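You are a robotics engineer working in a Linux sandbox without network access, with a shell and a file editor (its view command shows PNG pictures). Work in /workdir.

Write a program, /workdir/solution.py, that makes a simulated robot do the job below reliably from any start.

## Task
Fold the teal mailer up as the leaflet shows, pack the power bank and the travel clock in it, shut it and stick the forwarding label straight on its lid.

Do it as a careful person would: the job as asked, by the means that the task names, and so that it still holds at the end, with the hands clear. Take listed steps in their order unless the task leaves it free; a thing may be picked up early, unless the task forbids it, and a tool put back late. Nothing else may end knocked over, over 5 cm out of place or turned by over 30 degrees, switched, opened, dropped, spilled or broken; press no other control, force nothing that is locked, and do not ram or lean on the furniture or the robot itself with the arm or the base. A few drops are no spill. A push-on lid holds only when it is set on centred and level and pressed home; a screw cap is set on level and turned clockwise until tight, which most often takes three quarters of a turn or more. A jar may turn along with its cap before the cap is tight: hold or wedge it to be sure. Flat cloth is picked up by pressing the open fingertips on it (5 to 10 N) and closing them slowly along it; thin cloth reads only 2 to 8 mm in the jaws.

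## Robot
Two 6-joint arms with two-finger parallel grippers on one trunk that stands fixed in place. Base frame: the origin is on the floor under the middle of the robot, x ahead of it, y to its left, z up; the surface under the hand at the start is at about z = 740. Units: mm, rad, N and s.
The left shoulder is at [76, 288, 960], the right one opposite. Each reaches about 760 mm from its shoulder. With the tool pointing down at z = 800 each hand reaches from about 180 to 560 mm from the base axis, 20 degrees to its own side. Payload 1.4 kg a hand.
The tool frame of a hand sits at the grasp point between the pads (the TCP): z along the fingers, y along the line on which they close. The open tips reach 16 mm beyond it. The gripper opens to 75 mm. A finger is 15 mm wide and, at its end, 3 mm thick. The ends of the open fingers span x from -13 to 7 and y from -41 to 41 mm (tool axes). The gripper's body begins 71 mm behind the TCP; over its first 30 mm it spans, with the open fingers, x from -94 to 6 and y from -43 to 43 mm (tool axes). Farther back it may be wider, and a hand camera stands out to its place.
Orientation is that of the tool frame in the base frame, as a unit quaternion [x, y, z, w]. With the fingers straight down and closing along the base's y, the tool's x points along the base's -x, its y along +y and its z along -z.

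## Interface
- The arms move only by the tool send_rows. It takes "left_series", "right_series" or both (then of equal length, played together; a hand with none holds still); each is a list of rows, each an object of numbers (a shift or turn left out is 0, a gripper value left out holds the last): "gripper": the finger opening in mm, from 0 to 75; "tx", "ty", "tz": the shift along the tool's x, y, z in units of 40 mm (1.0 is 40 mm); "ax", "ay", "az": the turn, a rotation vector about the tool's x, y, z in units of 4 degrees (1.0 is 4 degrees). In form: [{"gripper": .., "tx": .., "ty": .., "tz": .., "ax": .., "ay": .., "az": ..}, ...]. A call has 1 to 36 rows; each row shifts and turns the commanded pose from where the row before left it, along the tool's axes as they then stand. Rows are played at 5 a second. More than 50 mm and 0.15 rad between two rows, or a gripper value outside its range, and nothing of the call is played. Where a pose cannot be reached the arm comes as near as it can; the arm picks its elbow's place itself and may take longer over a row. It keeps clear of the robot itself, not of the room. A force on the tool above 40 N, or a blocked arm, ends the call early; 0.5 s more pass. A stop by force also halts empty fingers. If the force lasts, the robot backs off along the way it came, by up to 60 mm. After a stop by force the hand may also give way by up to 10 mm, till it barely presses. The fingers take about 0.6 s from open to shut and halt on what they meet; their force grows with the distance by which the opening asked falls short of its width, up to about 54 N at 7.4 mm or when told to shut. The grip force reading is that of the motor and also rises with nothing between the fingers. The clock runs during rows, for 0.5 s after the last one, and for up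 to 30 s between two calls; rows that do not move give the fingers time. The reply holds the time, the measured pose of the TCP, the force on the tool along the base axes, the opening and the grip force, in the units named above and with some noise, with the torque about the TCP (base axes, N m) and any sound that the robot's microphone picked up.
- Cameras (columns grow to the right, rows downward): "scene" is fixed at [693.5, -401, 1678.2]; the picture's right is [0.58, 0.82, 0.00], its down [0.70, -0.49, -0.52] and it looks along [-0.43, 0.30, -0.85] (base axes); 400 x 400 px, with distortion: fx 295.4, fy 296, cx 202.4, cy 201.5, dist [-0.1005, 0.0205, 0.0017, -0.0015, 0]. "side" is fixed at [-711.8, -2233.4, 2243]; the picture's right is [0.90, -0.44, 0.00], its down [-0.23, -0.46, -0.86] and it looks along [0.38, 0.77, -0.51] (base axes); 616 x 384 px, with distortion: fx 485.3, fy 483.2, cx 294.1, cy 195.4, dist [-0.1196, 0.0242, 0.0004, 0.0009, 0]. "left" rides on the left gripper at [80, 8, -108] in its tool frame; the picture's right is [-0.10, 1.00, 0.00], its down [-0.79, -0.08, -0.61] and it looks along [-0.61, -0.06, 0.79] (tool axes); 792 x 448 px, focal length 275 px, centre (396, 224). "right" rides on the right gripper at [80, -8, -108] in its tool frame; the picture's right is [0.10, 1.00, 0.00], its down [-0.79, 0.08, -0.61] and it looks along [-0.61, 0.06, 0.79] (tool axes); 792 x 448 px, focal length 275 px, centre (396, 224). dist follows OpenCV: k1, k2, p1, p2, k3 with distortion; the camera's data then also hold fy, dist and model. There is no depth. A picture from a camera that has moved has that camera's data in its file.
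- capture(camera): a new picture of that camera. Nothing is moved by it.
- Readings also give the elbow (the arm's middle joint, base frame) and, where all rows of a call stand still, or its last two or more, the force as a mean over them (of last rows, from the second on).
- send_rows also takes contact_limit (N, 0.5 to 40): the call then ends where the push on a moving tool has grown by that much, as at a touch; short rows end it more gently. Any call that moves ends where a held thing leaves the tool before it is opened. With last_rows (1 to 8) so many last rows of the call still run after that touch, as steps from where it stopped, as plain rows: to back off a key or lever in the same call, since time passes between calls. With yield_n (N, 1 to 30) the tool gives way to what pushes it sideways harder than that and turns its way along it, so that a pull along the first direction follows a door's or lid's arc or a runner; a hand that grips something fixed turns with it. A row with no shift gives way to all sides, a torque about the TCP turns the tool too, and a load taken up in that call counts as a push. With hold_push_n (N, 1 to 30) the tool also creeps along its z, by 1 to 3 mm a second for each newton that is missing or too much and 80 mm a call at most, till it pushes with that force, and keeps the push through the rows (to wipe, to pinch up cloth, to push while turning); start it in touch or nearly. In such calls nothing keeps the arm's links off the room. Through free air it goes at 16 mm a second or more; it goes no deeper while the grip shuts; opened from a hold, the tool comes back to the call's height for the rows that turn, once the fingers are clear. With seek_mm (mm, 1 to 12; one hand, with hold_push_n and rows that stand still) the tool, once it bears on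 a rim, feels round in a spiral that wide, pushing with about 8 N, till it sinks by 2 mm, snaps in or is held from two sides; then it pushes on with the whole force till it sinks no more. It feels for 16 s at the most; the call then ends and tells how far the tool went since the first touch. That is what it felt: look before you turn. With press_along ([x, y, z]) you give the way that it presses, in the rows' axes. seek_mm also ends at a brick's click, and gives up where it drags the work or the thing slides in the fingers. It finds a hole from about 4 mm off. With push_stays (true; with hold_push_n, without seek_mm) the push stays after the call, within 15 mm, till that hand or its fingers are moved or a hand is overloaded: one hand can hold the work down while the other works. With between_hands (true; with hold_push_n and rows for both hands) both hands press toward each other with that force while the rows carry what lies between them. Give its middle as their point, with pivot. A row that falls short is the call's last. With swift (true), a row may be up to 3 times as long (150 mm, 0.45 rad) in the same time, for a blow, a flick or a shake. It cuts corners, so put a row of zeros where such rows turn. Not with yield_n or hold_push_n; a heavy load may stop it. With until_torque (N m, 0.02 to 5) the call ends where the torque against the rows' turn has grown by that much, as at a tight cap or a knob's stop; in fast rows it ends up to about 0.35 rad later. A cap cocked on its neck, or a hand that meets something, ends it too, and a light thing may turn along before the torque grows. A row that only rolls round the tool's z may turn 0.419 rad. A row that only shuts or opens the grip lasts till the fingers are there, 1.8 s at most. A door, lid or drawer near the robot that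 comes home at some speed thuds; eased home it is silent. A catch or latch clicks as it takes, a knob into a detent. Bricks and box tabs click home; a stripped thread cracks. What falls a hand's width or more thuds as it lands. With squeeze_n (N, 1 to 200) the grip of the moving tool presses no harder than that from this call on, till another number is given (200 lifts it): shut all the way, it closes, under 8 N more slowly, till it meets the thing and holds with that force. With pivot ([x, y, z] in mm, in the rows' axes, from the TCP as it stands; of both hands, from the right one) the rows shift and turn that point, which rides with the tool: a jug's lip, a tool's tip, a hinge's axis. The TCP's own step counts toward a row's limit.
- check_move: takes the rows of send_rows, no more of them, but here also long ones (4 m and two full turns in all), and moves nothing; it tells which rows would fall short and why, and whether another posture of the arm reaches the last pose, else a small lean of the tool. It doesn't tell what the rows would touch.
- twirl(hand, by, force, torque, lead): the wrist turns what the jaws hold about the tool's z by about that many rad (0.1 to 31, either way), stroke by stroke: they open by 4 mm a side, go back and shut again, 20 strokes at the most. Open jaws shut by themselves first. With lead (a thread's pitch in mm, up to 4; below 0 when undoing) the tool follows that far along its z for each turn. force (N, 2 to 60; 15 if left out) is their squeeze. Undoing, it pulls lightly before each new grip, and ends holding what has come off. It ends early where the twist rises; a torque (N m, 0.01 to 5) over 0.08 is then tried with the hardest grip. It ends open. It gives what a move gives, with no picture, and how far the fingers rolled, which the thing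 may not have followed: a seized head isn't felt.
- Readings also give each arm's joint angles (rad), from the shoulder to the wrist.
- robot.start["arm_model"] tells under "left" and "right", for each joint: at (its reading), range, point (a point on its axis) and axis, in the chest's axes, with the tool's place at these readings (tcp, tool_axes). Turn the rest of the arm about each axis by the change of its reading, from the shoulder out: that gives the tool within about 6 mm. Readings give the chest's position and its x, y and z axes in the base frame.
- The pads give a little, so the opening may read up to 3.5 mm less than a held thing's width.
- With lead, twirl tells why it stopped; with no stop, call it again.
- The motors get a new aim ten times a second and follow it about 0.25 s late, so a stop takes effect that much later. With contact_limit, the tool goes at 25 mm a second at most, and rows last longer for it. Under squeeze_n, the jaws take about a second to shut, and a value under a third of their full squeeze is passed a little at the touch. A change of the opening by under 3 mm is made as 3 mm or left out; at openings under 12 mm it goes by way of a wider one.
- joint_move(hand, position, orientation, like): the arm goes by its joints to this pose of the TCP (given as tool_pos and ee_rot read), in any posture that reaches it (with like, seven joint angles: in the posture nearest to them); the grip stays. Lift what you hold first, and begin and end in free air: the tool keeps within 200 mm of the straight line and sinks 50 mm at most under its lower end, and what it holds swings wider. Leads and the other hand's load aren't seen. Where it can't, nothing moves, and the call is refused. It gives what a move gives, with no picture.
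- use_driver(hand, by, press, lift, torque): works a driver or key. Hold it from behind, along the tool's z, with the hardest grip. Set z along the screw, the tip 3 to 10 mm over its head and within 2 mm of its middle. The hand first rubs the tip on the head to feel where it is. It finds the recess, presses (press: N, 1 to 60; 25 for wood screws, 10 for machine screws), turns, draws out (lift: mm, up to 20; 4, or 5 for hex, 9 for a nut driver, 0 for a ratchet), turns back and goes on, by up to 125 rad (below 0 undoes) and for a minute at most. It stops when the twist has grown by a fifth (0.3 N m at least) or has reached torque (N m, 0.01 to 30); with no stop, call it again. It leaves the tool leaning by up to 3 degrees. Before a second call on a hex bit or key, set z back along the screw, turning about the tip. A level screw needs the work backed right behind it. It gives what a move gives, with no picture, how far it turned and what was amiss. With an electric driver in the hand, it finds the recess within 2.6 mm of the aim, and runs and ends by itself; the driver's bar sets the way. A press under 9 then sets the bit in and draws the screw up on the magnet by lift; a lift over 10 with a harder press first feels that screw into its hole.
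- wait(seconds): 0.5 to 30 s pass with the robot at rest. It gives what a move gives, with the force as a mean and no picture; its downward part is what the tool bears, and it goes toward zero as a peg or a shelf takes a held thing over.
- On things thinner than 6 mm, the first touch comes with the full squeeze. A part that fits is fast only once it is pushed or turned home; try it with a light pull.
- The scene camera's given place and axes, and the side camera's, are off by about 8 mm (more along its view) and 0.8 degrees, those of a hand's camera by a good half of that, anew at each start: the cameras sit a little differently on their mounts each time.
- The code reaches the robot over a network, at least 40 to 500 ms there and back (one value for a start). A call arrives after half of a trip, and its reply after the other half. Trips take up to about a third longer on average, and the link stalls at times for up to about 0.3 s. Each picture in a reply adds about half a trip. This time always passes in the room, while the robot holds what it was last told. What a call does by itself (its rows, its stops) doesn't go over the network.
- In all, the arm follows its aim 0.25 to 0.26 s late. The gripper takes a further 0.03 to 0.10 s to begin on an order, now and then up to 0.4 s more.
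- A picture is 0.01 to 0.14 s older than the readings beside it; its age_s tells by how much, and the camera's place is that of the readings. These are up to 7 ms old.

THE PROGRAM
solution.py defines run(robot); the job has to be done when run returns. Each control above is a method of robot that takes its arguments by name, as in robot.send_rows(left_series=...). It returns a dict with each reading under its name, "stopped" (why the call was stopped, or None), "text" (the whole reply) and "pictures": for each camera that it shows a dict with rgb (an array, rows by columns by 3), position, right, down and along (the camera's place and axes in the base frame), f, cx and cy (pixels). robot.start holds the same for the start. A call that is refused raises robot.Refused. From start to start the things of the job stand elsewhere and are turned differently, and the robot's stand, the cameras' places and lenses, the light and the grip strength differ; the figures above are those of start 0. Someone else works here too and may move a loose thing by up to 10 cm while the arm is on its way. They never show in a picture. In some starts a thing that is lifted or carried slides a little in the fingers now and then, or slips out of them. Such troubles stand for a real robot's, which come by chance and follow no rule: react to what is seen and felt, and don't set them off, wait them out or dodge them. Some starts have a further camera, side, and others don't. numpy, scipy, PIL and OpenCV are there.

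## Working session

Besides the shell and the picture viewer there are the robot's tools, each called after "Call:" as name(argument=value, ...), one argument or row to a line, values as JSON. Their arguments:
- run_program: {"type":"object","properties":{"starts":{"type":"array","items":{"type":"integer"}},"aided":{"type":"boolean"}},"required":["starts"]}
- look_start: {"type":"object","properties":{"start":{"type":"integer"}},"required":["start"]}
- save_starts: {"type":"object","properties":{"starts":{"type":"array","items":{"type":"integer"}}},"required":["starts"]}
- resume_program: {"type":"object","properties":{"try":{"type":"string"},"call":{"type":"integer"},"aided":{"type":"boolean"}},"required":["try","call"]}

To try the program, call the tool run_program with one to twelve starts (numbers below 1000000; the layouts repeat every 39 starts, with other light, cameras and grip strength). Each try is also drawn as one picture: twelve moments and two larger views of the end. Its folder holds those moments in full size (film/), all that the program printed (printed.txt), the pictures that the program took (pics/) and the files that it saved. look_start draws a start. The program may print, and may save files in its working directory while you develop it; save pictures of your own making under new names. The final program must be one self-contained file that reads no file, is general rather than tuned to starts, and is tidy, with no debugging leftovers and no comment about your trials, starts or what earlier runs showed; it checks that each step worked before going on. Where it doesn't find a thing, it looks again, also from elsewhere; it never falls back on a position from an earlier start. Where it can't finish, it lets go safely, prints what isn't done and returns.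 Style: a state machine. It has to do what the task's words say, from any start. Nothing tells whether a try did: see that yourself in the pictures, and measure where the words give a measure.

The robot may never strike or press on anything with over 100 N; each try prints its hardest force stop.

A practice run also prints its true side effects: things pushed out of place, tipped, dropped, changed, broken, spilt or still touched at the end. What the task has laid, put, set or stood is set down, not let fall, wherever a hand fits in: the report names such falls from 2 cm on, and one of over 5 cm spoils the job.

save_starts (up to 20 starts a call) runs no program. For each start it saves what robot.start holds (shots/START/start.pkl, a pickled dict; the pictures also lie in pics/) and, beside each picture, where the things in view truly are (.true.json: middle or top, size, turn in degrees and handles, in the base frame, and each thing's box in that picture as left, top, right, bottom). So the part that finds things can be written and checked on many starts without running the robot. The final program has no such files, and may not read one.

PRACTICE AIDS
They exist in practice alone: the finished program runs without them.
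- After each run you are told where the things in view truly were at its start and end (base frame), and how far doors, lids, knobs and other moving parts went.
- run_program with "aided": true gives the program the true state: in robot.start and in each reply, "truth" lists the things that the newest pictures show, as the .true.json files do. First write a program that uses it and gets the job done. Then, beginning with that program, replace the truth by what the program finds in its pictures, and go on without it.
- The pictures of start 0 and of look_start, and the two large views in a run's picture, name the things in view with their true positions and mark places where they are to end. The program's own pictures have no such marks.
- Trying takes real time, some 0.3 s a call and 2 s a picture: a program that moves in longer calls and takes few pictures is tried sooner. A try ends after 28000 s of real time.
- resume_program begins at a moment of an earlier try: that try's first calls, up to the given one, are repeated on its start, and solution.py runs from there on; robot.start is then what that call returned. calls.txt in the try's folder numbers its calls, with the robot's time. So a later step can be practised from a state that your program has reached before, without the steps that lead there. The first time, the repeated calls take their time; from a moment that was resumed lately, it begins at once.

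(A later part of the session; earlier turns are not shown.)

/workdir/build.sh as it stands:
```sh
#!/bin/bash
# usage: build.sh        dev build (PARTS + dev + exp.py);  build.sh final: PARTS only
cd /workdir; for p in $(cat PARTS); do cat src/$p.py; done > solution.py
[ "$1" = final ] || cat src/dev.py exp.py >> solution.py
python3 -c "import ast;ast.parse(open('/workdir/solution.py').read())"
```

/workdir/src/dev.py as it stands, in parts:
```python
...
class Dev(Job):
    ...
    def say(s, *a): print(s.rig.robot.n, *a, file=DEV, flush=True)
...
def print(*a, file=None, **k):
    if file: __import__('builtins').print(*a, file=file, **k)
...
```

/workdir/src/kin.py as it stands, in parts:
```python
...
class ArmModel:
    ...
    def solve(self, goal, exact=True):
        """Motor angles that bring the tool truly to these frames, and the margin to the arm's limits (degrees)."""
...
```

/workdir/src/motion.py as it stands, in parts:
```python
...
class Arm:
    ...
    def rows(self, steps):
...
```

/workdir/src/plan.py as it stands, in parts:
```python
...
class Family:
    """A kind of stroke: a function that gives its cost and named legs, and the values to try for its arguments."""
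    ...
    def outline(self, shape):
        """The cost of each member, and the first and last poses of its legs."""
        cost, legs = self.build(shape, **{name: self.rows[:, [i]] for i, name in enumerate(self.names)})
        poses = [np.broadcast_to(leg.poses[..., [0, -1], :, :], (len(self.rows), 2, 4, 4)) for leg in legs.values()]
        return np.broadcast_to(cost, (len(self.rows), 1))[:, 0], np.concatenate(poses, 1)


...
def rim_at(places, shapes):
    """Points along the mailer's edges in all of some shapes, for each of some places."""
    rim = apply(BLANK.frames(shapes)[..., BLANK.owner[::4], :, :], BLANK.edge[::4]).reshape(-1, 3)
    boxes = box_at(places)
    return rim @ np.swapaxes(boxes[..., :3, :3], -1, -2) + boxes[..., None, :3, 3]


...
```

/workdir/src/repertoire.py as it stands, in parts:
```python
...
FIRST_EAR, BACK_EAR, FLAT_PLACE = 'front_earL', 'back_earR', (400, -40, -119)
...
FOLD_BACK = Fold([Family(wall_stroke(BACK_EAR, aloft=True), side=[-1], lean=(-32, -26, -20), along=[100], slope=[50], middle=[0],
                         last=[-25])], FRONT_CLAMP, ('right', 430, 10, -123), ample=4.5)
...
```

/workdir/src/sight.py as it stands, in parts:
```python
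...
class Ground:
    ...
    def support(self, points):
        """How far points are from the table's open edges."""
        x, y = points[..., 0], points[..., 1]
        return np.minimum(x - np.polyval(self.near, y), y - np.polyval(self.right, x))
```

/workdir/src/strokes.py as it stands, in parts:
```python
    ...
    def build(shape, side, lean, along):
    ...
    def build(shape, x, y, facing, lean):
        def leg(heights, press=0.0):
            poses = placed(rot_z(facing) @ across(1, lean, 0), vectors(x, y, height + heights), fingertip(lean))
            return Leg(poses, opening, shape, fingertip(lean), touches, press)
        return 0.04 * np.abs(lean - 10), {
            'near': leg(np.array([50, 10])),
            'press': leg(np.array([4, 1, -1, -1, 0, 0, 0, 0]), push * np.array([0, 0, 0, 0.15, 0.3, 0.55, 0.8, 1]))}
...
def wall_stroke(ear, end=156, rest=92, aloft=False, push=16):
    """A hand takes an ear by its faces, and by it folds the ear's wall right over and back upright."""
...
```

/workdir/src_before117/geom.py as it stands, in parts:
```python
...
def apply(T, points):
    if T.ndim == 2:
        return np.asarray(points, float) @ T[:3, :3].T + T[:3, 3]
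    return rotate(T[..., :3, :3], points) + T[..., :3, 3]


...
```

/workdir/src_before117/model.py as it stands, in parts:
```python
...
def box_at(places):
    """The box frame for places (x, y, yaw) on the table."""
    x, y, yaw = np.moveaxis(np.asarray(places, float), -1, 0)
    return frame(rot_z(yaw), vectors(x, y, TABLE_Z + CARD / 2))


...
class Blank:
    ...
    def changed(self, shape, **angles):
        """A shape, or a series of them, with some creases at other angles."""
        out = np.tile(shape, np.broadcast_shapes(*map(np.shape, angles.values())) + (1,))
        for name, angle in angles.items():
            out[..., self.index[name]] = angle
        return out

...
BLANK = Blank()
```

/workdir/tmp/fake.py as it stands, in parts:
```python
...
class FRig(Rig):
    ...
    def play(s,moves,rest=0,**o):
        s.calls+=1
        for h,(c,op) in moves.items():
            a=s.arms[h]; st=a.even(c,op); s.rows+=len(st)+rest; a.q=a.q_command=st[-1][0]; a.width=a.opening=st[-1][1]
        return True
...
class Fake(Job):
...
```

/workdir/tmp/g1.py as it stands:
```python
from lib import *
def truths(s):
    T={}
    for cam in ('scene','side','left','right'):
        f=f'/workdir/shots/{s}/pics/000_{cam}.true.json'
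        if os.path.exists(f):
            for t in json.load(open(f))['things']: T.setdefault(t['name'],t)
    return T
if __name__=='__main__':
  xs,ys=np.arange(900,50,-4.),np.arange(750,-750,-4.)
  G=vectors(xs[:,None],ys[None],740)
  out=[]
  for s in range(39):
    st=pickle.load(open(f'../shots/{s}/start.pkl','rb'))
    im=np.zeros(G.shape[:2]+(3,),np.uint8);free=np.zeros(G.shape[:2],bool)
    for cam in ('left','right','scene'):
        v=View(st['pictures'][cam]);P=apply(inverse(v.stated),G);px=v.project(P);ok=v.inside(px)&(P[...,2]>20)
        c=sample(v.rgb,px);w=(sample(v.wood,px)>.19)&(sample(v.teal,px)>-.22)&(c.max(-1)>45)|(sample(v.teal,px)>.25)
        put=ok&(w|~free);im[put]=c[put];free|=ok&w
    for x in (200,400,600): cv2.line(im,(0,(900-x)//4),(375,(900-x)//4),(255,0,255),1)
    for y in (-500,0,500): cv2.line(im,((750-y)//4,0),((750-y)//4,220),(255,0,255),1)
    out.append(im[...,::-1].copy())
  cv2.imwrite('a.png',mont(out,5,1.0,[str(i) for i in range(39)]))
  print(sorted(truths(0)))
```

View /workdir/tmp/a.png

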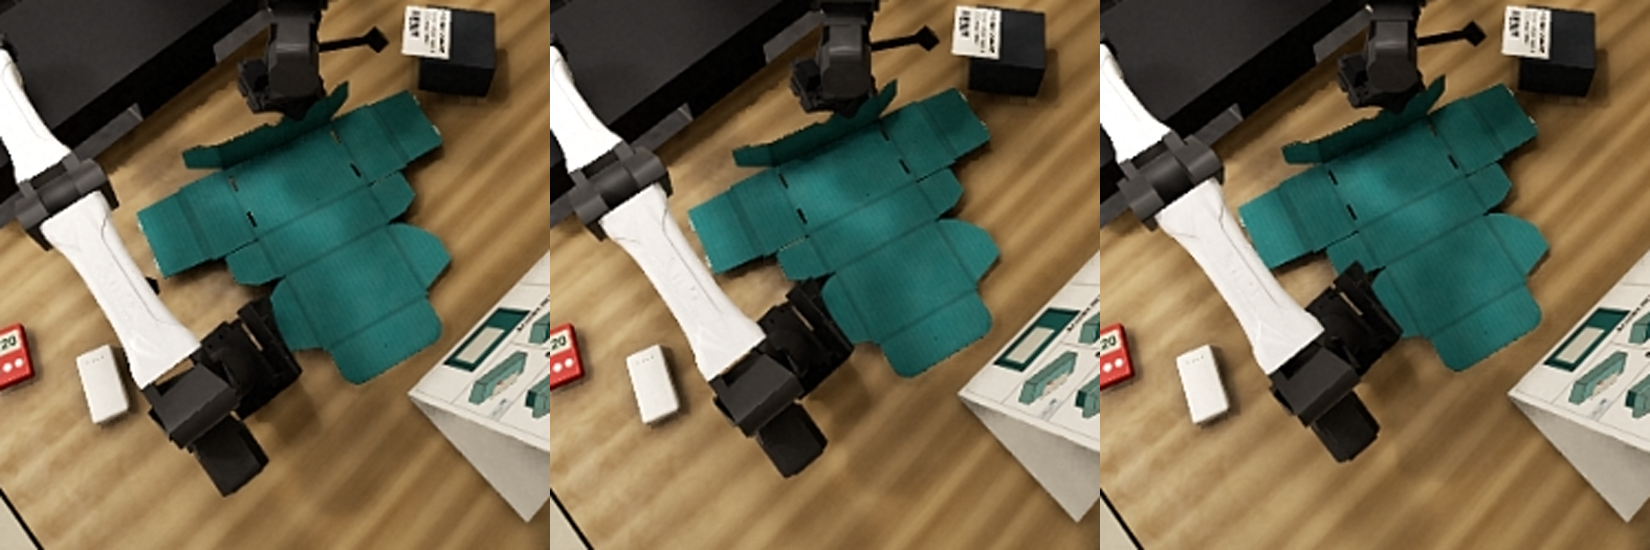

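```bash
cd /workdir; cp exp.py exp_batch.py; tail -32 src/dev.py; cat > exp.py <<'E'
def trial(s):
    arm=s.arms['right']
    def go(*qs):
        path=np.concatenate([np.linspace(a,b,int(np.abs(a-b).max()/0.1)+2)[1:] for a,b in zip([arm.q_command]+[np.radians(q) for q in qs[:-1]],[np.radians(q) for q in qs])])
        s.rig.play({'right':(path,None)},rest=3)
    for q2,q3 in ((20,75),(55,48)):
        for q5,q6 in ((90,0),(60,-7),(47,-7),(47,-40),(47,20),(47,70),(35,-7),(25,40),(133,7)):
            try:
                go((-6,q2,q3,68,q5,q6),(-6,q2,q3,85,q5,q6))
                s.say(q2,q3,q5,q6,'->',np.degrees(arm.q).round(1),arm.force)
                go((-6,q2,q3,68,q5,q6))
            except Exception as e: s.say('trouble',q5,q6,e)
E
./build.sh
```

```text
        play = s.rig.play
        def spied(*a, **k):
            r = play(*a, **k); s.spy(str(k), hand); return r
        s.rig.play = spied
    def follow(s, stroke, name, *a, **k):
        o = Job.follow(s, stroke, name, *a, **k); s.spy(f'{name} o{s.belief.box()[:3, :3].T @ o}', stroke.hand); return o
    def spot(s, thing, shots):
        ok = Job.spot(s, thing, shots); T = s.rig.robot.truth.get(thing.name)
        if len(shots) == 1: s.say('  spot', thing.name, *([thing.pose[:2, 3], round(heading(thing.pose[:3, 0]))] if ok else ['NO']), *([T['centre'], T['yaw']] if T else []))
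        return ok
    def inside(s, item, shot):
        ok = Job.inside(s, item, shot); s.say('  inside', item.name, len(s.packed.get(item.name, [])), s.packed[item.name].mean(0) if ok else ''); return ok
    def see_label(s, *a):
        e = Job.see_label(s, *a)
        s.say('  label', *([] if e is None else [e[:2, 3], round(heading(e[:3, 0]), 1)]), 'true', s.true_label()); return e
    def true_label(s):
        log = s.rig.robot; l, m = log.now.get('forwarding label'), mailer(log.now)
        return f"{apply(inverse(frame(rot_z(m['yaw']), m['centre'])), l['centre'])} {wrap(2 * (l['yaw'] - m['yaw'])) / 2}" if l and m else ''
    def chart(s, shots):
        Job.chart(s, shots); T = s.rig.robot.truth
        for t in s.items + [s.label]: s.say('  thing', t.name, *([] if t.pose is None else [t.pose[:2, 3], round(heading(t.pose[:3, 0]))]), *([T[t.name]['centre'], T[t.name]['yaw']] if t.name in T else []))
        s.say('  ground', np.polyval(s.planner.ground.near, [-400, 400]), np.polyval(s.planner.ground.right, [400, 650]))

STOP, RESUME, PATIENCE = [], None, 0
def print(*a, file=None, **k):
    if file: __import__('builtins').print(*a, file=file, **k)
def trial(job): job.run()
def run(robot):
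    try:
        job = Dev.load(robot, RESUME) if RESUME else Dev(Log(robot))
        trial(job); job.say('end', f'cpu {time.process_time():.0f} clock {job.rig.robot.clock:.0f}')
    except Exception: print(''.join(l for l in traceback.format_exc().splitlines(True) if not l.strip().startswith(('~', '^')))[-1200:], file=DEV, flush=True)
```

Call:
run_program(
  starts=[90,42],
  aided=true,
)

```text
start 90: the program ran to its end; ended at 114 s after 36 calls; force stops 0; side effects: none; picture: runs/122_start90/film.png
truly, at the start (base frame, mm): teal mailer middle [288.0, -25.0, 741.0], turned -98.0 degrees; power bank middle [426.0, -331.0, 748.0], turned -103.0 degrees; teal mailer inside top [292.0, -25.0, 743.0], turned -98.0 degrees; travel clock middle [550.0, -218.0, 749.0], turned 86.0 degrees; forwarding label middle [399.0, 234.0, 815.0], turned -55.0 degrees; teal mailer left outer wall middle [305.0, 94.0, 741.0], turned to -0.0 degrees (shut 90.0, open 0.0); teal mailer left wall top middle [310.0, 129.0, 741.0], turned to -0.0 degrees (shut 90.0, open 0.0); teal mailer left inner wall middle [315.0, 163.0, 741.0], turned to 0.0 degrees (shut 90.0, open 0.0); teal mailer left back ear middle [389.0, 72.0, 741.0], turned to 0.0 degrees (shut 90.0, open 0.0); teal mailer left front ear middle [218.0, 96.0, 741.0], turned to -0.0 degrees (shut 90.0, open 0.0); teal mailer right back ear middle [359.0, -146.0, 741.0], turned to -0.0 degrees (shut 90.0, open 0.0); teal mailer right inner wall middle [262.0, -212.0, 741.0], turned to 0.0 degrees (shut 90.0, open 0.0); teal mailer right wall top middle [267.0, -178.0, 741.0], turned to -0.0 degrees (shut 90.0, open 0.0); teal mailer right lid wing middle [447.0, -148.0, 741.0], turned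 to 0.0 degrees (shut 90.0, open 0.0); teal mailer right outer wall middle [272.0, -144.0, 741.0], turned to -0.0 degrees (shut 90.0, open 0.0); teal mailer back wall middle [376.0, -37.0, 741.0], turned to -0.0 degrees (shut 90.0, open 0.0)
truly, at the end (base frame, mm): teal mailer middle [288.0, -25.0, 741.0], turned -98.0 degrees; power bank middle [426.0, -331.0, 748.0], turned -103.0 degrees; teal mailer inside top [292.0, -25.0, 743.0], turned -98.0 degrees; travel clock middle [550.0, -218.0, 749.0], turned 86.0 degrees; forwarding label middle [399.0, 234.0, 815.0], turned -55.0 degrees; teal mailer left outer wall middle [305.0, 94.0, 741.0], turned to -0.0 degrees (shut 90.0, open 0.0); teal mailer left wall top middle [310.0, 129.0, 741.0], turned to -0.0 degrees (shut 90.0, open 0.0); teal mailer left inner wall middle [315.0, 163.0, 741.0], turned to 0.0 degrees (shut 90.0, open 0.0); teal mailer left back ear middle [389.0, 72.0, 741.0], turned to 0.0 degrees (shut 90.0, open 0.0); teal mailer left front ear middle [218.0, 96.0, 741.0], turned to -0.0 degrees (shut 90.0, open 0.0); teal mailer back wall middle [376.0, -37.0, 741.0], turned to -0.0 degrees (shut 90.0, open 0.0); teal mailer front wall middle [201.0, -13.0, 741.0], turned to 0.0 degrees (shut 90.0, open 0.0); teal mailer left lid wing middle [475.0, 50.0, 741.0], turned to 0.0 degrees (shut 90.0, open 0.0); label feeder middle [438.0, 262.0, 777.0], turned -55.0 degrees; teal mailer lid middle [461.0, -49.0, 741.0], turned to 0.0 degrees (shut 90.0, open 0.0); teal mailer right outer wall middle [272.0, -144.0, 741.0], turned to -0.0 degrees (shut 90.0, open 0.0)
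truly, parts that move: teal mailer left outer wall turns from 90 (shut) to 0 (open) degrees: -0 at the start, -0 to -0 on the way, -0 at the end; teal mailer left wall top turns from 90 (shut) to 0 (open) degrees: -0 at the start, -0 to -0 on the way, -0 at the end; teal mailer left inner wall turns from 90 (shut) to 0 (open) degrees: 0 at the start, 0 to 0 on the way, 0 at the end; teal mailer left back ear turns from 90 (shut) to 0 (open) degrees: 0 at the start, 0 to 0 on the way, 0 at the end; teal mailer left front ear turns from 90 (shut) to 0 (open) degrees: -0 at the start, -0 to -0 on the way, -0 at the end; teal mailer right back ear turns from 90 (shut) to 0 (open) degrees: -0 at the start, -0 to -0 on the way, -0 at the end; teal mailer right inner wall turns from 90 (shut) to 0 (open) degrees: 0 at the start, 0 to 0 on the way, 0 at the end; teal mailer right wall top turns from 90 (shut) to 0 (open) degrees: -0 at the start, -0 to -0 on the way, -0 at the end

start 42: the program ran to its end; ended at 110 s after 36 calls; force stops 0; side effects: none; picture: runs/122_start42/film.png
truly, at the start (base frame, mm): teal mailer middle [458.0, 48.0, 741.0], turned -90.0 degrees; power bank middle [457.0, -260.0, 748.0], turned -92.0 degrees; teal mailer inside top [462.0, 48.0, 743.0], turned -90.0 degrees; travel clock middle [588.0, -161.0, 749.0], turned -71.0 degrees; forwarding label middle [588.0, 305.0, 815.0], turned -66.0 degrees; teal mailer front wall middle [371.0, 47.0, 741.0], turned to 0.0 degrees (shut 90.0, open 0.0); teal mailer left front ear middle [371.0, 157.0, 741.0], turned to -0.0 degrees (shut 90.0, open 0.0); teal mailer left outer wall middle [457.0, 168.0, 741.0], turned to -0.0 degrees (shut 90.0, open 0.0); teal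 mailer right front ear middle [373.0, -63.0, 741.0], turned to -0.0 degrees (shut 90.0, open 0.0); teal mailer left wall top middle [457.0, 203.0, 741.0], turned to -0.0 degrees (shut 90.0, open 0.0); teal mailer left inner wall middle [457.0, 237.0, 741.0], turned to 0.0 degrees (shut 90.0, open 0.0); teal mailer right outer wall middle [459.0, -72.0, 741.0], turned to -0.0 degrees (shut 90.0, open 0.0); teal mailer back wall middle [546.0, 49.0, 741.0], turned to -0.0 degrees (shut 90.0, open 0.0); teal mailer left back ear middle [544.0, 159.0, 741.0], turned to 0.0 degrees (shut 90.0, open 0.0); teal mailer right wall top middle [460.0, -107.0, 741.0], turned to -0.0 degrees (shut 90.0, open 0.0); teal mailer right inner wall middle [460.0, -141.0, 741.0], turned to 0.0 degrees (shut 90.0, open 0.0)
truly, at the end (base frame, mm): teal mailer middle [458.0, 48.0, 741.0], turned -90.0 degrees; power bank middle [457.0, -260.0, 748.0], turned -92.0 degrees; teal mailer inside top [462.0, 48.0, 743.0], turned -90.0 degrees; travel clock middle [588.0, -161.0, 749.0], turned -71.0 degrees; forwarding label middle [588.0, 305.0, 815.0], turned -66.0 degrees; teal mailer front wall middle [371.0, 47.0, 741.0], turned to 0.0 degrees (shut 90.0, open 0.0); teal mailer left front ear middle [371.0, 157.0, 741.0], turned to -0.0 degrees (shut 90.0, open 0.0); teal mailer left outer wall middle [457.0, 168.0, 741.0], turned to -0.0 degrees (shut 90.0, open 0.0); teal mailer right front ear middle [373.0, -63.0, 741.0], turned to -0.0 degrees (shut 90.0, open 0.0); teal mailer left wall top middle [457.0, 203.0, 741.0], turned to -0.0 degrees (shut 90.0, open 0.0); teal mailer left inner wall middle [457.0, 237.0, 741.0], turned to 0.0 degrees (shut 90.0, open 0.0); teal mailer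 right outer wall middle [459.0, -72.0, 741.0], turned to -0.0 degrees (shut 90.0, open 0.0); teal mailer back wall middle [546.0, 49.0, 741.0], turned to -0.0 degrees (shut 90.0, open 0.0); teal mailer left back ear middle [544.0, 159.0, 741.0], turned to 0.0 degrees (shut 90.0, open 0.0); teal mailer right wall top middle [460.0, -107.0, 741.0], turned to -0.0 degrees (shut 90.0, open 0.0); teal mailer right inner wall middle [460.0, -141.0, 741.0], turned to 0.0 degrees (shut 90.0, open 0.0)
truly, parts that move: teal mailer front wall turns from 90 (shut) to 0 (open) degrees: 0 at the start, 0 to 0 on the way, 0 at the end; teal mailer left front ear turns from 90 (shut) to 0 (open) degrees: -0 at the start, -0 to -0 on the way, -0 at the end; teal mailer left outer wall turns from 90 (shut) to 0 (open) degrees: -0 at the start, -0 to -0 on the way, -0 at the end; teal mailer right front ear turns from 90 (shut) to 0 (open) degrees: -0 at the start, -0 to -0 on the way, -0 at the end; teal mailer left wall top turns from 90 (shut) to 0 (open) degrees: -0 at the start, -0 to -0 on the way, -0 at the end; teal mailer left inner wall turns from 90 (shut) to 0 (open) degrees: 0 at the start, 0 to 0 on the way, 0 at the end; teal mailer right outer wall turns from 90 (shut) to 0 (open) degrees: -0 at the start, -0 to -0 on the way, -0 at the end; teal mailer back wall turns from 90 (shut) to 0 (open) degrees: -0 at the start, -0 to -0 on the way, -0 at the end
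```

```bash
cd /workdir; paste <(cut -c1-75 runs/122_start90/dev.txt) <(cut -c15-75 runs/122_start42/dev.txt)
```

```text
1 20 75 90 0 -> [-5.7 19.1 75.4 84.  89.8  0.7] [-3.1  0.7 -0.7]	> [-5.8 21.4 75.9 83.9 89.8  0.2] [ 2.5 -0.9 -1. ]
3 20 75 60 -7 -> [-5.8 19.4 75.  84.4 60.6 -6.6] [-1.3  0.6 -0.5]	-> [-6.  21.1 75.5 84.2 60.7 -6.5] [ 1.6  0.3 -0.8]
5 20 75 47 -7 -> [-5.8 19.6 74.8 84.6 48.1 -6.8] [-0.8  1.3  0.4]	-> [-6.  20.7 75.9 83.6 47.8 -6.6] [ 4.6 -0.4  0.4]
7 20 75 47 -40 -> [ -5.8  19.7  74.8  84.6  48.  -39.5] [0.3 0.4 1.3]	 -> [ -6.   20.8  75.6  84.5  47.8 -39.6] [ 0.7 -0.5 -1.5]
9 20 75 47 20 -> [-5.8 19.7 74.9 84.4 47.9 19.6] [ 0.5 -0.4 -1.1]	-> [-6.1 20.7 75.5 84.4 47.6 19.4] [ 2.3 -0.4  0.7]
11 20 75 47 70 -> [-5.8 19.6 75.5 84.  47.8 69.7] [ 0.4  0.  -0.2]	 -> [-5.8 20.6 75.4 84.2 47.6 69.6] [ 2.8 -1.5  0.4]
13 20 75 35 -7 -> [-5.9 19.9 75.1 85.1 36.  -6.8] [-1.7  2.  -2. ]	 -> [-6.  20.6 75.4 84.5 35.7 -6.7] [-0.8  0.9 -1.8]
15 20 75 25 40 -> [-5.8 20.1 74.7 84.1 26.2 39.8] [ 2.4 -1.3  1.5]	 -> [-5.8 20.6 75.4 83.6 25.9 40.1] [ 2.  -2.1  0.8]
17 20 75 133 7 -> [ -5.9  19.1  75.4  82.9 132.1   7.3] [-5.1  0.1 -3.1]	 -> [ -6.1  20.5  75.4  84.  132.1   7. ] [1.8 1.1 0.1]
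19 55 48 90 0 -> [-5.6 54.9 47.4 78.9 90.6  0.4] [-7.1  1.1 -2.7]	-> [-6.1 53.9 49.5 83.4 90.5  0.3] [-1.8  0.6  0.1]
21 55 48 60 -7 -> [-5.7 55.2 48.  79.6 60.9 -6.5] [ 2.3  0.  -1.7]	 -> [-6.2 54.  49.4 83.5 60.8 -6.7] [ 4.4 -0.6  1. ]
23 55 48 47 -7 -> [-5.7 55.4 48.  80.1 48.  -6.9] [ 4.8 -0.2 -1. ]	 -> [-6.1 54.2 49.  84.  47.9 -6.8] [-2.   0.7  0.2]
25 55 48 47 -40 -> [ -5.8  55.3  47.3  80.   47.9 -39.6] [-0.3  1.6 -0.8]	0 -> [ -6.1  54.2  49.   83.6  47.8 -39.6] [ 3.5 -0.6  0.3]
27 55 48 47 20 -> [-5.8 55.5 47.8 80.2 47.9 19.5] [-1.7  1.1 -2.8]	 -> [-6.1 54.3 48.3 85.1 47.8 19.3] [-3.2  0.5 -0.3]
29 55 48 47 70 -> [-5.7 55.2 47.9 79.9 47.9 69.5] [-6.9  2.2 -4.1]	 -> [-5.9 54.4 48.5 84.3 47.7 69.7] [-1.3 -0.2  0.3]
31 55 48 35 -7 -> [-5.8 55.3 48.8 80.3 36.  -6.7] [-5.4  2.5 -2.2]	 -> [-5.9 54.3 48.8 83.9 35.9 -6.1] [-0.7  0.1  0.2]
33 55 48 25 40 -> [-5.7 55.7 47.9 81.3 26.2 39.9] [ 5.  -0.1 -0.6]	 -> [-6.  54.4 49.4 84.4 25.9 39.8] [-5.1  2.1 -1.3]
35 55 48 133 7 -> [ -5.8  54.5  47.6  77.9 132.2   7.6] [-2.1 -0.6 -1. ]	 -> [ -5.8  54.6  48.4  84.6 132.2   7.9] [-1.1  0.3 -0.4]
36 end cpu 2 clock 114	lock 110
```

```bash
cd /workdir; cp exp_batch.py exp.py; tail -5 tmp/fake.py; cat tmp/why.py | head -40; grep -n "class Ground" -A62 src/sight.py
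```

```text
    except Exception as e: err=f'{j.pending.name}: {e} '+' '.join(f'{x.name}' for x in traceback.extract_tb(e.__traceback__)[3:])
    print(n,f'{time.process_time()-t:.0f}s calls {j.rig.calls}+{j.rig.shots} rows {j.rig.rows}',dict(Counter(j.notes)),{k:round(float(v),1) for k,v in j.least.items() if v<4},err,flush=True); return j
if __name__=='__main__':
    a=sys.argv[1:]; v='-v' in a
    for n in [int(x) for x in a if x!='-v'] or range(39): j=one(n,v)
from ck import *
def nm(i): return ('finger%d'%(i%18) if i<36 else 'palm%d'%(i-36) if i<len(Bulk.HAND) else 'arm%d'%(i-len(Bulk.HAND)))
def explain(s,bx,P):
    arm=P.arms[s.hand]; out=[]
    for n,leg in s.legs.items():
        base=frame(None,leg.raised*UP)@bx
        q,spare=arm.model.solve(base@leg.poses,exact=False);balls=Bulk.centres(arm.model.links(q),leg.openings)
        urged=q+arm.model.strain(q,rotate(bx[:3,:3],leg.forces),leg.point)
        card=(BLANK.gaps(base@BLANK.frames(leg.shape),balls)-Bulk.RADII+2)*Bulk.CARE;card[:,leg.touches,:Bulk.FINGERS]=np.inf
        room=P.work_gaps(balls);i=np.unravel_index(card.argmin(),card.shape);j=np.unravel_index(room.argmin(),room.shape)
        jt=np.minimum(q-arm.chain.limits[:,0],arm.chain.limits[:,1]-q)[spare.argmin()].argmin()
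        out+=[(spare.min(),f'{n} spare j{jt}@{spare.argmin()}'),(arm.model.spare(urged).min()+4,n+' urged'),(card.min(),f'{n} card@{i[0]} {BLANK.names[i[1]]} {nm(i[2])}'),(room.min(),f'{n} room@{j[0]} {nm(j[1])}'),(P.body_gap(Bulk.centres(arm.chain.forward(urged),leg.openings)).min(),n+' body')]
    out.append((s.gap_to(P.arms[OTHER[s.hand]].balls)-7,'other'))
    return '; '.join(f'{v:.0f} {t}' for v,t in sorted(out)[:3])
def why(j,fams,hand,k=4,place=None,shape=None):
    P=j.planner; bx=j.belief.box() if place is None else box_at(place); shape=j.belief.shape if shape is None else shape; out=[]
    for fam in fams:
        cost,poses=fam.outline(shape); spare=P.arms[hand].model.solve(bx@poses,exact=False)[1].min(1)
        for r in np.argsort(-spare)[:400]:
            s=P.rate(Stroke(fam,r,hand,shape),bx); s.alone=s.margin; s.margin=min(s.margin,s.gap_to(P.arms[OTHER[hand]].balls)-7 if place is None else 99); out.append(s)
    for s in sorted(out,key=lambda s:-s.margin)[:k]: print('  ',text(s),'|',explain(s,bx,P))
if __name__=='__main__':
    for run,call,fams,hand in (('115_start44',196,FOLD_EAR['back_earR'].works,'right'),('115_start46',331,FOLD_BACK.works,'right'),('115_start49',378,NUDGE['L'],'left')):
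        j=loadck(run,call); print(run,j.belief.place,text(j.hold),{k:round(j.belief.angle(k)) for k in BLANK.names if abs(j.belief.angle(k))>3}); why(j,fams,hand)
114:class Ground:
115-    """Where the table is bare. Its near and right edges are open; whatever else bounds it is tall, and leans back like the leaflet."""
116-    CELL, CORNER = 6.0, np.array([60.0, -780.0])
117-
118-    def __init__(self, shots, panels, blocks):
119-        cells = np.moveaxis(np.indices((150, 260)), 0, -1) * self.CELL + self.CORNER
120-        points = vectors(cells[..., 0], cells[..., 1], TABLE_Z)
121-        bare = np.zeros(cells.shape[:2], bool)
122-        for shot in shots:
123-            seen = apply(inverse(shot.camera), points)
124-            bare |= shot.lens.shows(seen) & Colours(sample(shot.image, shot.lens.project(seen))).table & ~shot.hidden(seen)
125-        labels = ndimage.label(ndimage.binary_opening(bare, iterations=2))[0]
126-        bare = (labels > 0) & (np.bincount(labels[30:110, 55:205].ravel(), minlength=labels.max() + 1)[labels] > 100)
127-        covered = (BLANK.gaps(panels, points.reshape(-1, 3)).min(0) < 15).reshape(bare.shape)
128-        for block in blocks:
129-            covered |= block.gaps(points) < 45
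130-        self.near = self.edge(cells[:, 58:202], bare[:, 58:202], covered[:, 58:202])
131-        self.right = self.edge(*(np.swapaxes(part[55:105], 0, 1) for part in (cells[..., ::-1], bare, covered)))
132-        free = ndimage.binary_closing(bare | covered, iterations=3) | (self.support(points) < 40) & (points[..., 1] < 500)
133-        self.room = self.CELL * ndimage.distance_transform_edt(ndimage.binary_fill_holes(free))
134-
135-    @staticmethod
136-    def edge(cells, bare, covered):
137-        """Slope and intercept of the line at which the bare cells begin, from the columns in which nothing covers it."""
138-        first, columns = bare.argmax(0), np.arange(bare.shape[1])
139-        plain = bare.any(0) & ~covered[np.maximum(first - 3, 0), columns]
140-        if plain.sum() < 8:
141-            raise Setback('the edges of the table were not found')
142-        slope, intercept = siegelslopes(*cells[first, columns][plain].T)
143-        return slope, intercept
144-
145-    def gaps(self, points):
146-        feet = points[..., :2] - 0.4 * np.clip(points[..., 2:] - TABLE_Z, 0, 250) * X[:2]
147-        cell = np.clip(np.round((feet - self.CORNER) / self.CELL), 0, np.subtract(self.room.shape, 1)).astype(int)
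148-        return self.room[cell[..., 0], cell[..., 1]] - self.CELL
149-
150-    def support(self, points):
151-        """How far points are from the table's open edges."""
152-        x, y = points[..., 0], points[..., 1]
153-        return np.minimum(x - np.polyval(self.near, y), y - np.polyval(self.right, x))
```

```bash
cd /workdir/tmp; cat > fb1.py <<'E'
from fake import *
j=Fake(1,False); P=j.planner; shape=BLANK.changed(j.belief.shape,front=88)
def table(fam,hand='right'):
    cost,poses=fam.outline(shape); out={}
    _,legs=fam.build(shape,**{n:fam.rows[:,[i]] for i,n in enumerate(fam.names)})
    for yaw in (-150,-135,-123,-111,-100,-90,-78):
        print('yaw',yaw)
        for x in (340,370,400,430,460,490):
            line=''
            for y in range(-200,161,40):
                sp=P.arms[hand].model.solve(box_at(np.array([x,y,yaw],float))@poses,exact=False)[1].min(1); line+=f'{sp.max():4.0f}' if sp.max()>-1 else '   .'
            print(x,line,end='   | ' if x!=490 and 0 else '\n')
import io,contextlib
def cap(f):
    b=io.StringIO()
    with contextlib.redirect_stdout(b): table(f)
    return b.getvalue().splitlines()
A=cap(FOLD_BACK.works[0])
B=cap(Family(wall_stroke(BACK_EAR,aloft=True),side=[-1],lean=range(-44,1,6),along=[100],slope=[50],middle=[0],last=[-25]))
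C=cap(Family(wall_stroke(BACK_EAR,aloft=True),side=[-1],lean=range(-44,1,6),along=[100],slope=[40,50,60],middle=[0,15],last=[-40,-25,-10]))
for a,b,c in zip(A,B,C): print(f'{a:48}{b:48}{c}')
E
python3 fb1.py
```

```text
yaw -150                                        yaw -150                                        yaw -150
340    .   .   .   .   .   .   1   9  17  21    340    .   .   .   .   0   6  13  21  23  26    340    .   .   .   .   6  14  22  30  31  27
370    .   .   .   .   .   .   3  11  20  25    370    .   .  -0   0   4   9  16  23  27  27    370    .  -0  -0   2   8  15  23  32  35  30
400    .   .   .   .   .  -1   6  14  22  28    400    .   0   4   5   8  13  19  26  28  28    400    1   5   5   6  11  18  26  31  37  33
430    .   .   .   .  -1   4  10  17  25  30    430    1   6  10  11  13  18  23  28  30  30    430    7  11  10  11  15  21  29  31  39  34
460    .   5   4   4   6  10  15  22  29  32    460    8  11  16  17  19  23  26  28  32  32    460   12  17  16  17  20  26  31  34  39  35
490    6  11  10  10  12  16  21  27  34  34    490   11  18  22  23  25  25  27  33  34  34    490   17  19  23  23  25  31  31  37  40  37
yaw -135                                        yaw -135                                        yaw -135
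340    .   .   .   .   .   .   .   3  11  19    340    .   .   .   .   4   6  11  17  24  27    340    .   .   .   3   4   6  13  20  29  31
370    .   .   .   .   .   .   2   8  14  22    370    .   .   .   2   9  12  16  21  25  28    370    .  -0   2   7  10  12  16  23  30  33
400    .   .   .   .   4   5   8  13  19  26    400    .   .   1   7  14  17  21  25  25  31    400    2   5   7  12  16  17  21  27  30  36
430    4   .   .   4  10  11  14  18  24  31    430    4   4   6  12  18  23  26  25  30  31    430    7   9  10  15  22  24  27  31  32  35
460   10   8   5  11  17  18  20  24  30  36    460   10  10   9  15  20  24  26  29  30  36    460   10  14  16  21  23  24  27  29  31  36
490   15  15  13  17  22  25  27  31  34  35    490   15  15  13  17  22  25  27  31  34  35    490   16  16  22  26  25  25  27  31  34  36
yaw -123                                        yaw -123                                        yaw -123
340    .   .   .   .   .   1   5   8  13  20    340    .   .   .   .   1   9  17  21  26  26    340    .   .   .   0   7  14  17  21  26  31
370    .   .   .   .   .   5  11  14  19  25    370    .   .   1   .   6  13  20  27  26  29    370    .  -1   2   7  11  17  23  27  26  29
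400    .   2   3  -1   1  10  18  21  25  30    400    .   2   6   5   7  14  21  26  29  30    400    0   3   8  11  14  21  24  27  29  31
430    .   9  10  10   9  15  22  27  27  32    430    .   9  10  11   9  15  22  27  27  32    430    5   9  10  16  20  24  25  28  27  32
460    .   4  14  16  16  18  22  27  25  23    460    .   4  14  16  16  18  22  27  25  23    460    7   4  14  16  21  27  27  28  29  30
490    .   3  10  17  21  23  25  25  22  18    490    .   3  10  17  21  23  25  25  22  18    490    8   4  13  20  23  23  27  28  28  29
yaw -111                                        yaw -111                                        yaw -111
340    .   .   .   0   .   .   5  15  23  28    340    .   .   .   0   3   1  11  18  23  28    340    .   .   .   2   7  11  17  24  24  28
370    .   .  -1   4   7   8  11  18  22  28    370    .   .  -1   4   7  11  11  18  22  28    370    .   .   1   6  10  16  21  25  26  28
400    .   .  -1  10  13  15  17  20  23  26    400    .   .  -1  10  13  15  17  20  23  26    400    .   .   1  10  13  16  22  26  28  28
430    .   .   .   4  14  19  19  18  16  11    430    .   .   .   4  14  19  19  20  19  18    430    .   .   7   4  14  19  24  25  25  22
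460    .   .   .   .   2   4   4   3   1   .    460    .   .   .   .   8  13  18  17  14   9    460    .   .   7   8   8  13  19  24  24  20
490    .   .   .   .   .   .   .   .   .   .    490    .   .   .   .   1   9  14  14  11   6    490    .   .   1   8   5   9  14  17  15  15
yaw -100                                        yaw -100                                        yaw -100
340    .   .   .   .   6  11  14  18  21  21    340    .   .   .   .   6  11  14  18  21  21    340    .   .   .   .   6  11  14  18  21  25
370    .   .   .   .   1   9  16  16  12   7    370    .   .   .   .   1   9  16  16  21  20    370    .   .   .   2   9   9  17  20  21  24
400    .   .   .   .   .   4   3   1   .   .    400    .   .   .   .   .   4  10  14  15  14    400    .   .   .   0  11   5  10  14  19  15
430    .   .   .   .   .   .   .   .   .   .    430    .   .   .   .   .   .   2   9  10   4    430    .   .   .   .   2   6   6   9  15  14
460    .   .   .   .   .   .   .   .   .   .    460    .   .   .   .   .   .   0   2   7   1    460    .   .   .   .   1   5   6   6   8   8
490    .   .   .   .   .   .   .   .   .   .    490    .   .   .   .   .   .   .   .   .   .    490    .   .   .   .   .   .   1   4   1   .
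yaw -90                                         yaw -90                                         yaw -90
340    .   .   .   .   .   .   4   2   .   .    340    .   .   .   .   .   .   4   7  12  13    340    .   .   .   .   .   6   5   7  13  13
370    .   .   .   .   .   .   .   .   .   .    370    .   .   .   .   .   .   .   2   6   5    370    .   .   .   .   .   4   6   5   7  11
400    .   .   .   .   .   .   .   .   .   .    400    .   .   .   .   .   .   .   .   .   3    400    .   .   .   .   .   .   6   5   3   8
430    .   .   .   .   .   .   .   .   .   .    430    .   .   .   .   .   .   .   .   .   .    430    .   .   .   .   .   .   .   .   1   .
460    .   .   .   .   .   .   .   .   .   .    460    .   .   .   .   .   .   .   .   .   .    460    .   .   .   .   .   .   .   .   .   .
490    .   .   .   .   .   .   .   .   .   .    490    .   .   .   .   .   .   .   .   .   .    490    .   .   .   .   .   .   .   .   .   .
yaw -78                                         yaw -78                                         yaw -78
340    .   .   .   .   .   .   .   .   .   .    340    .   .   .   .   .   .   .   .   .   .    340    .   .   .   .   .   .   .   .   .   .
370    .   .   .   .   .   .   .   .   .   .    370    .   .   .   .   .   .   .   .   .   .    370    .   .   .   .   .   .   .   .   .   .
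400    .   .   .   .   .   .   .   .   .   .    400    .   .   .   .   .   .   .   .   .   .    400    .   .   .   .   .   .   .   .   .   .
430    .   .   .   .   .   .   .   .   .   .    430    .   .   .   .   .   .   .   .   .   .    430    .   .   .   .   .   .   .   .   .   .
460    .   .   .   .   .   .   .   .   .   .    460    .   .   .   .   .   .   .   .   .   .    460    .   .   .   .   .   .   .   .   .   .
490    .   .   .   .   .   .   .   .   .   .    490    .   .   .   .   .   .   .   .   .   .    490    .   .   .   .   .   .   .   .   .   .
```

```bash
cd /workdir/tmp; cat > lay.py <<'E'
from fake import *
def draw(j,places=(),shape=None,title=''):
    g=j.planner.ground; im=np.zeros(g.room.shape+(3,),np.uint8); im[g.room>0]=(150,190,215)
    cells=np.moveaxis(np.indices(g.room.shape),0,-1)*6+g.CORNER; im[(g.support(cells)<0)&(g.room>0)]=(90,90,90)
    k=2; im=cv2.resize(im,None,fx=k,fy=k,interpolation=cv2.INTER_NEAREST)
    px=lambda P:np.round((np.asarray(P)[...,:2]-g.CORNER)/6*k)[...,::-1].astype(np.int32)
    for n,b in j.planner.blocks.items():
        cv2.fillPoly(im,[px(apply(b.pose,b.half*np.array([(1,1,0),(1,-1,0),(-1,-1,0),(-1,1,0)])))],{'f':(40,40,40),'p':(255,255,255),'t':(0,0,255)}[n[0]])
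    for place,col in zip([j.belief.place,*places],[(140,140,0),(0,200,0),(255,0,255),(255,0,0)]):
        for p in px(rim_at(np.array(place,float),j.belief.shape if shape is None else shape)): cv2.circle(im,tuple(map(int,p)),1,col,-1)
    for x in range(200,801,100): cv2.circle(im,tuple(map(int,px((x,0)))),2,(0,0,0),-1)
    im=np.ascontiguousarray(im[::-1,::-1][20:,60:-40]); cv2.putText(im,title,(5,20),0,.7,(0,255,255),2); return im
if __name__=='__main__':
    ims=[draw(Fake(int(n),False),title=n) for n in sys.argv[1:]]
    while len(ims)%3: ims.append(0*ims[0])
    cv2.imwrite('a.png',np.vstack([np.hstack(ims[i:i+3]) for i in range(0,len(ims),3)]))
E
python3 lay.py 0 22 12 23 29 17 37 4 26
```

```text
(no output)
```

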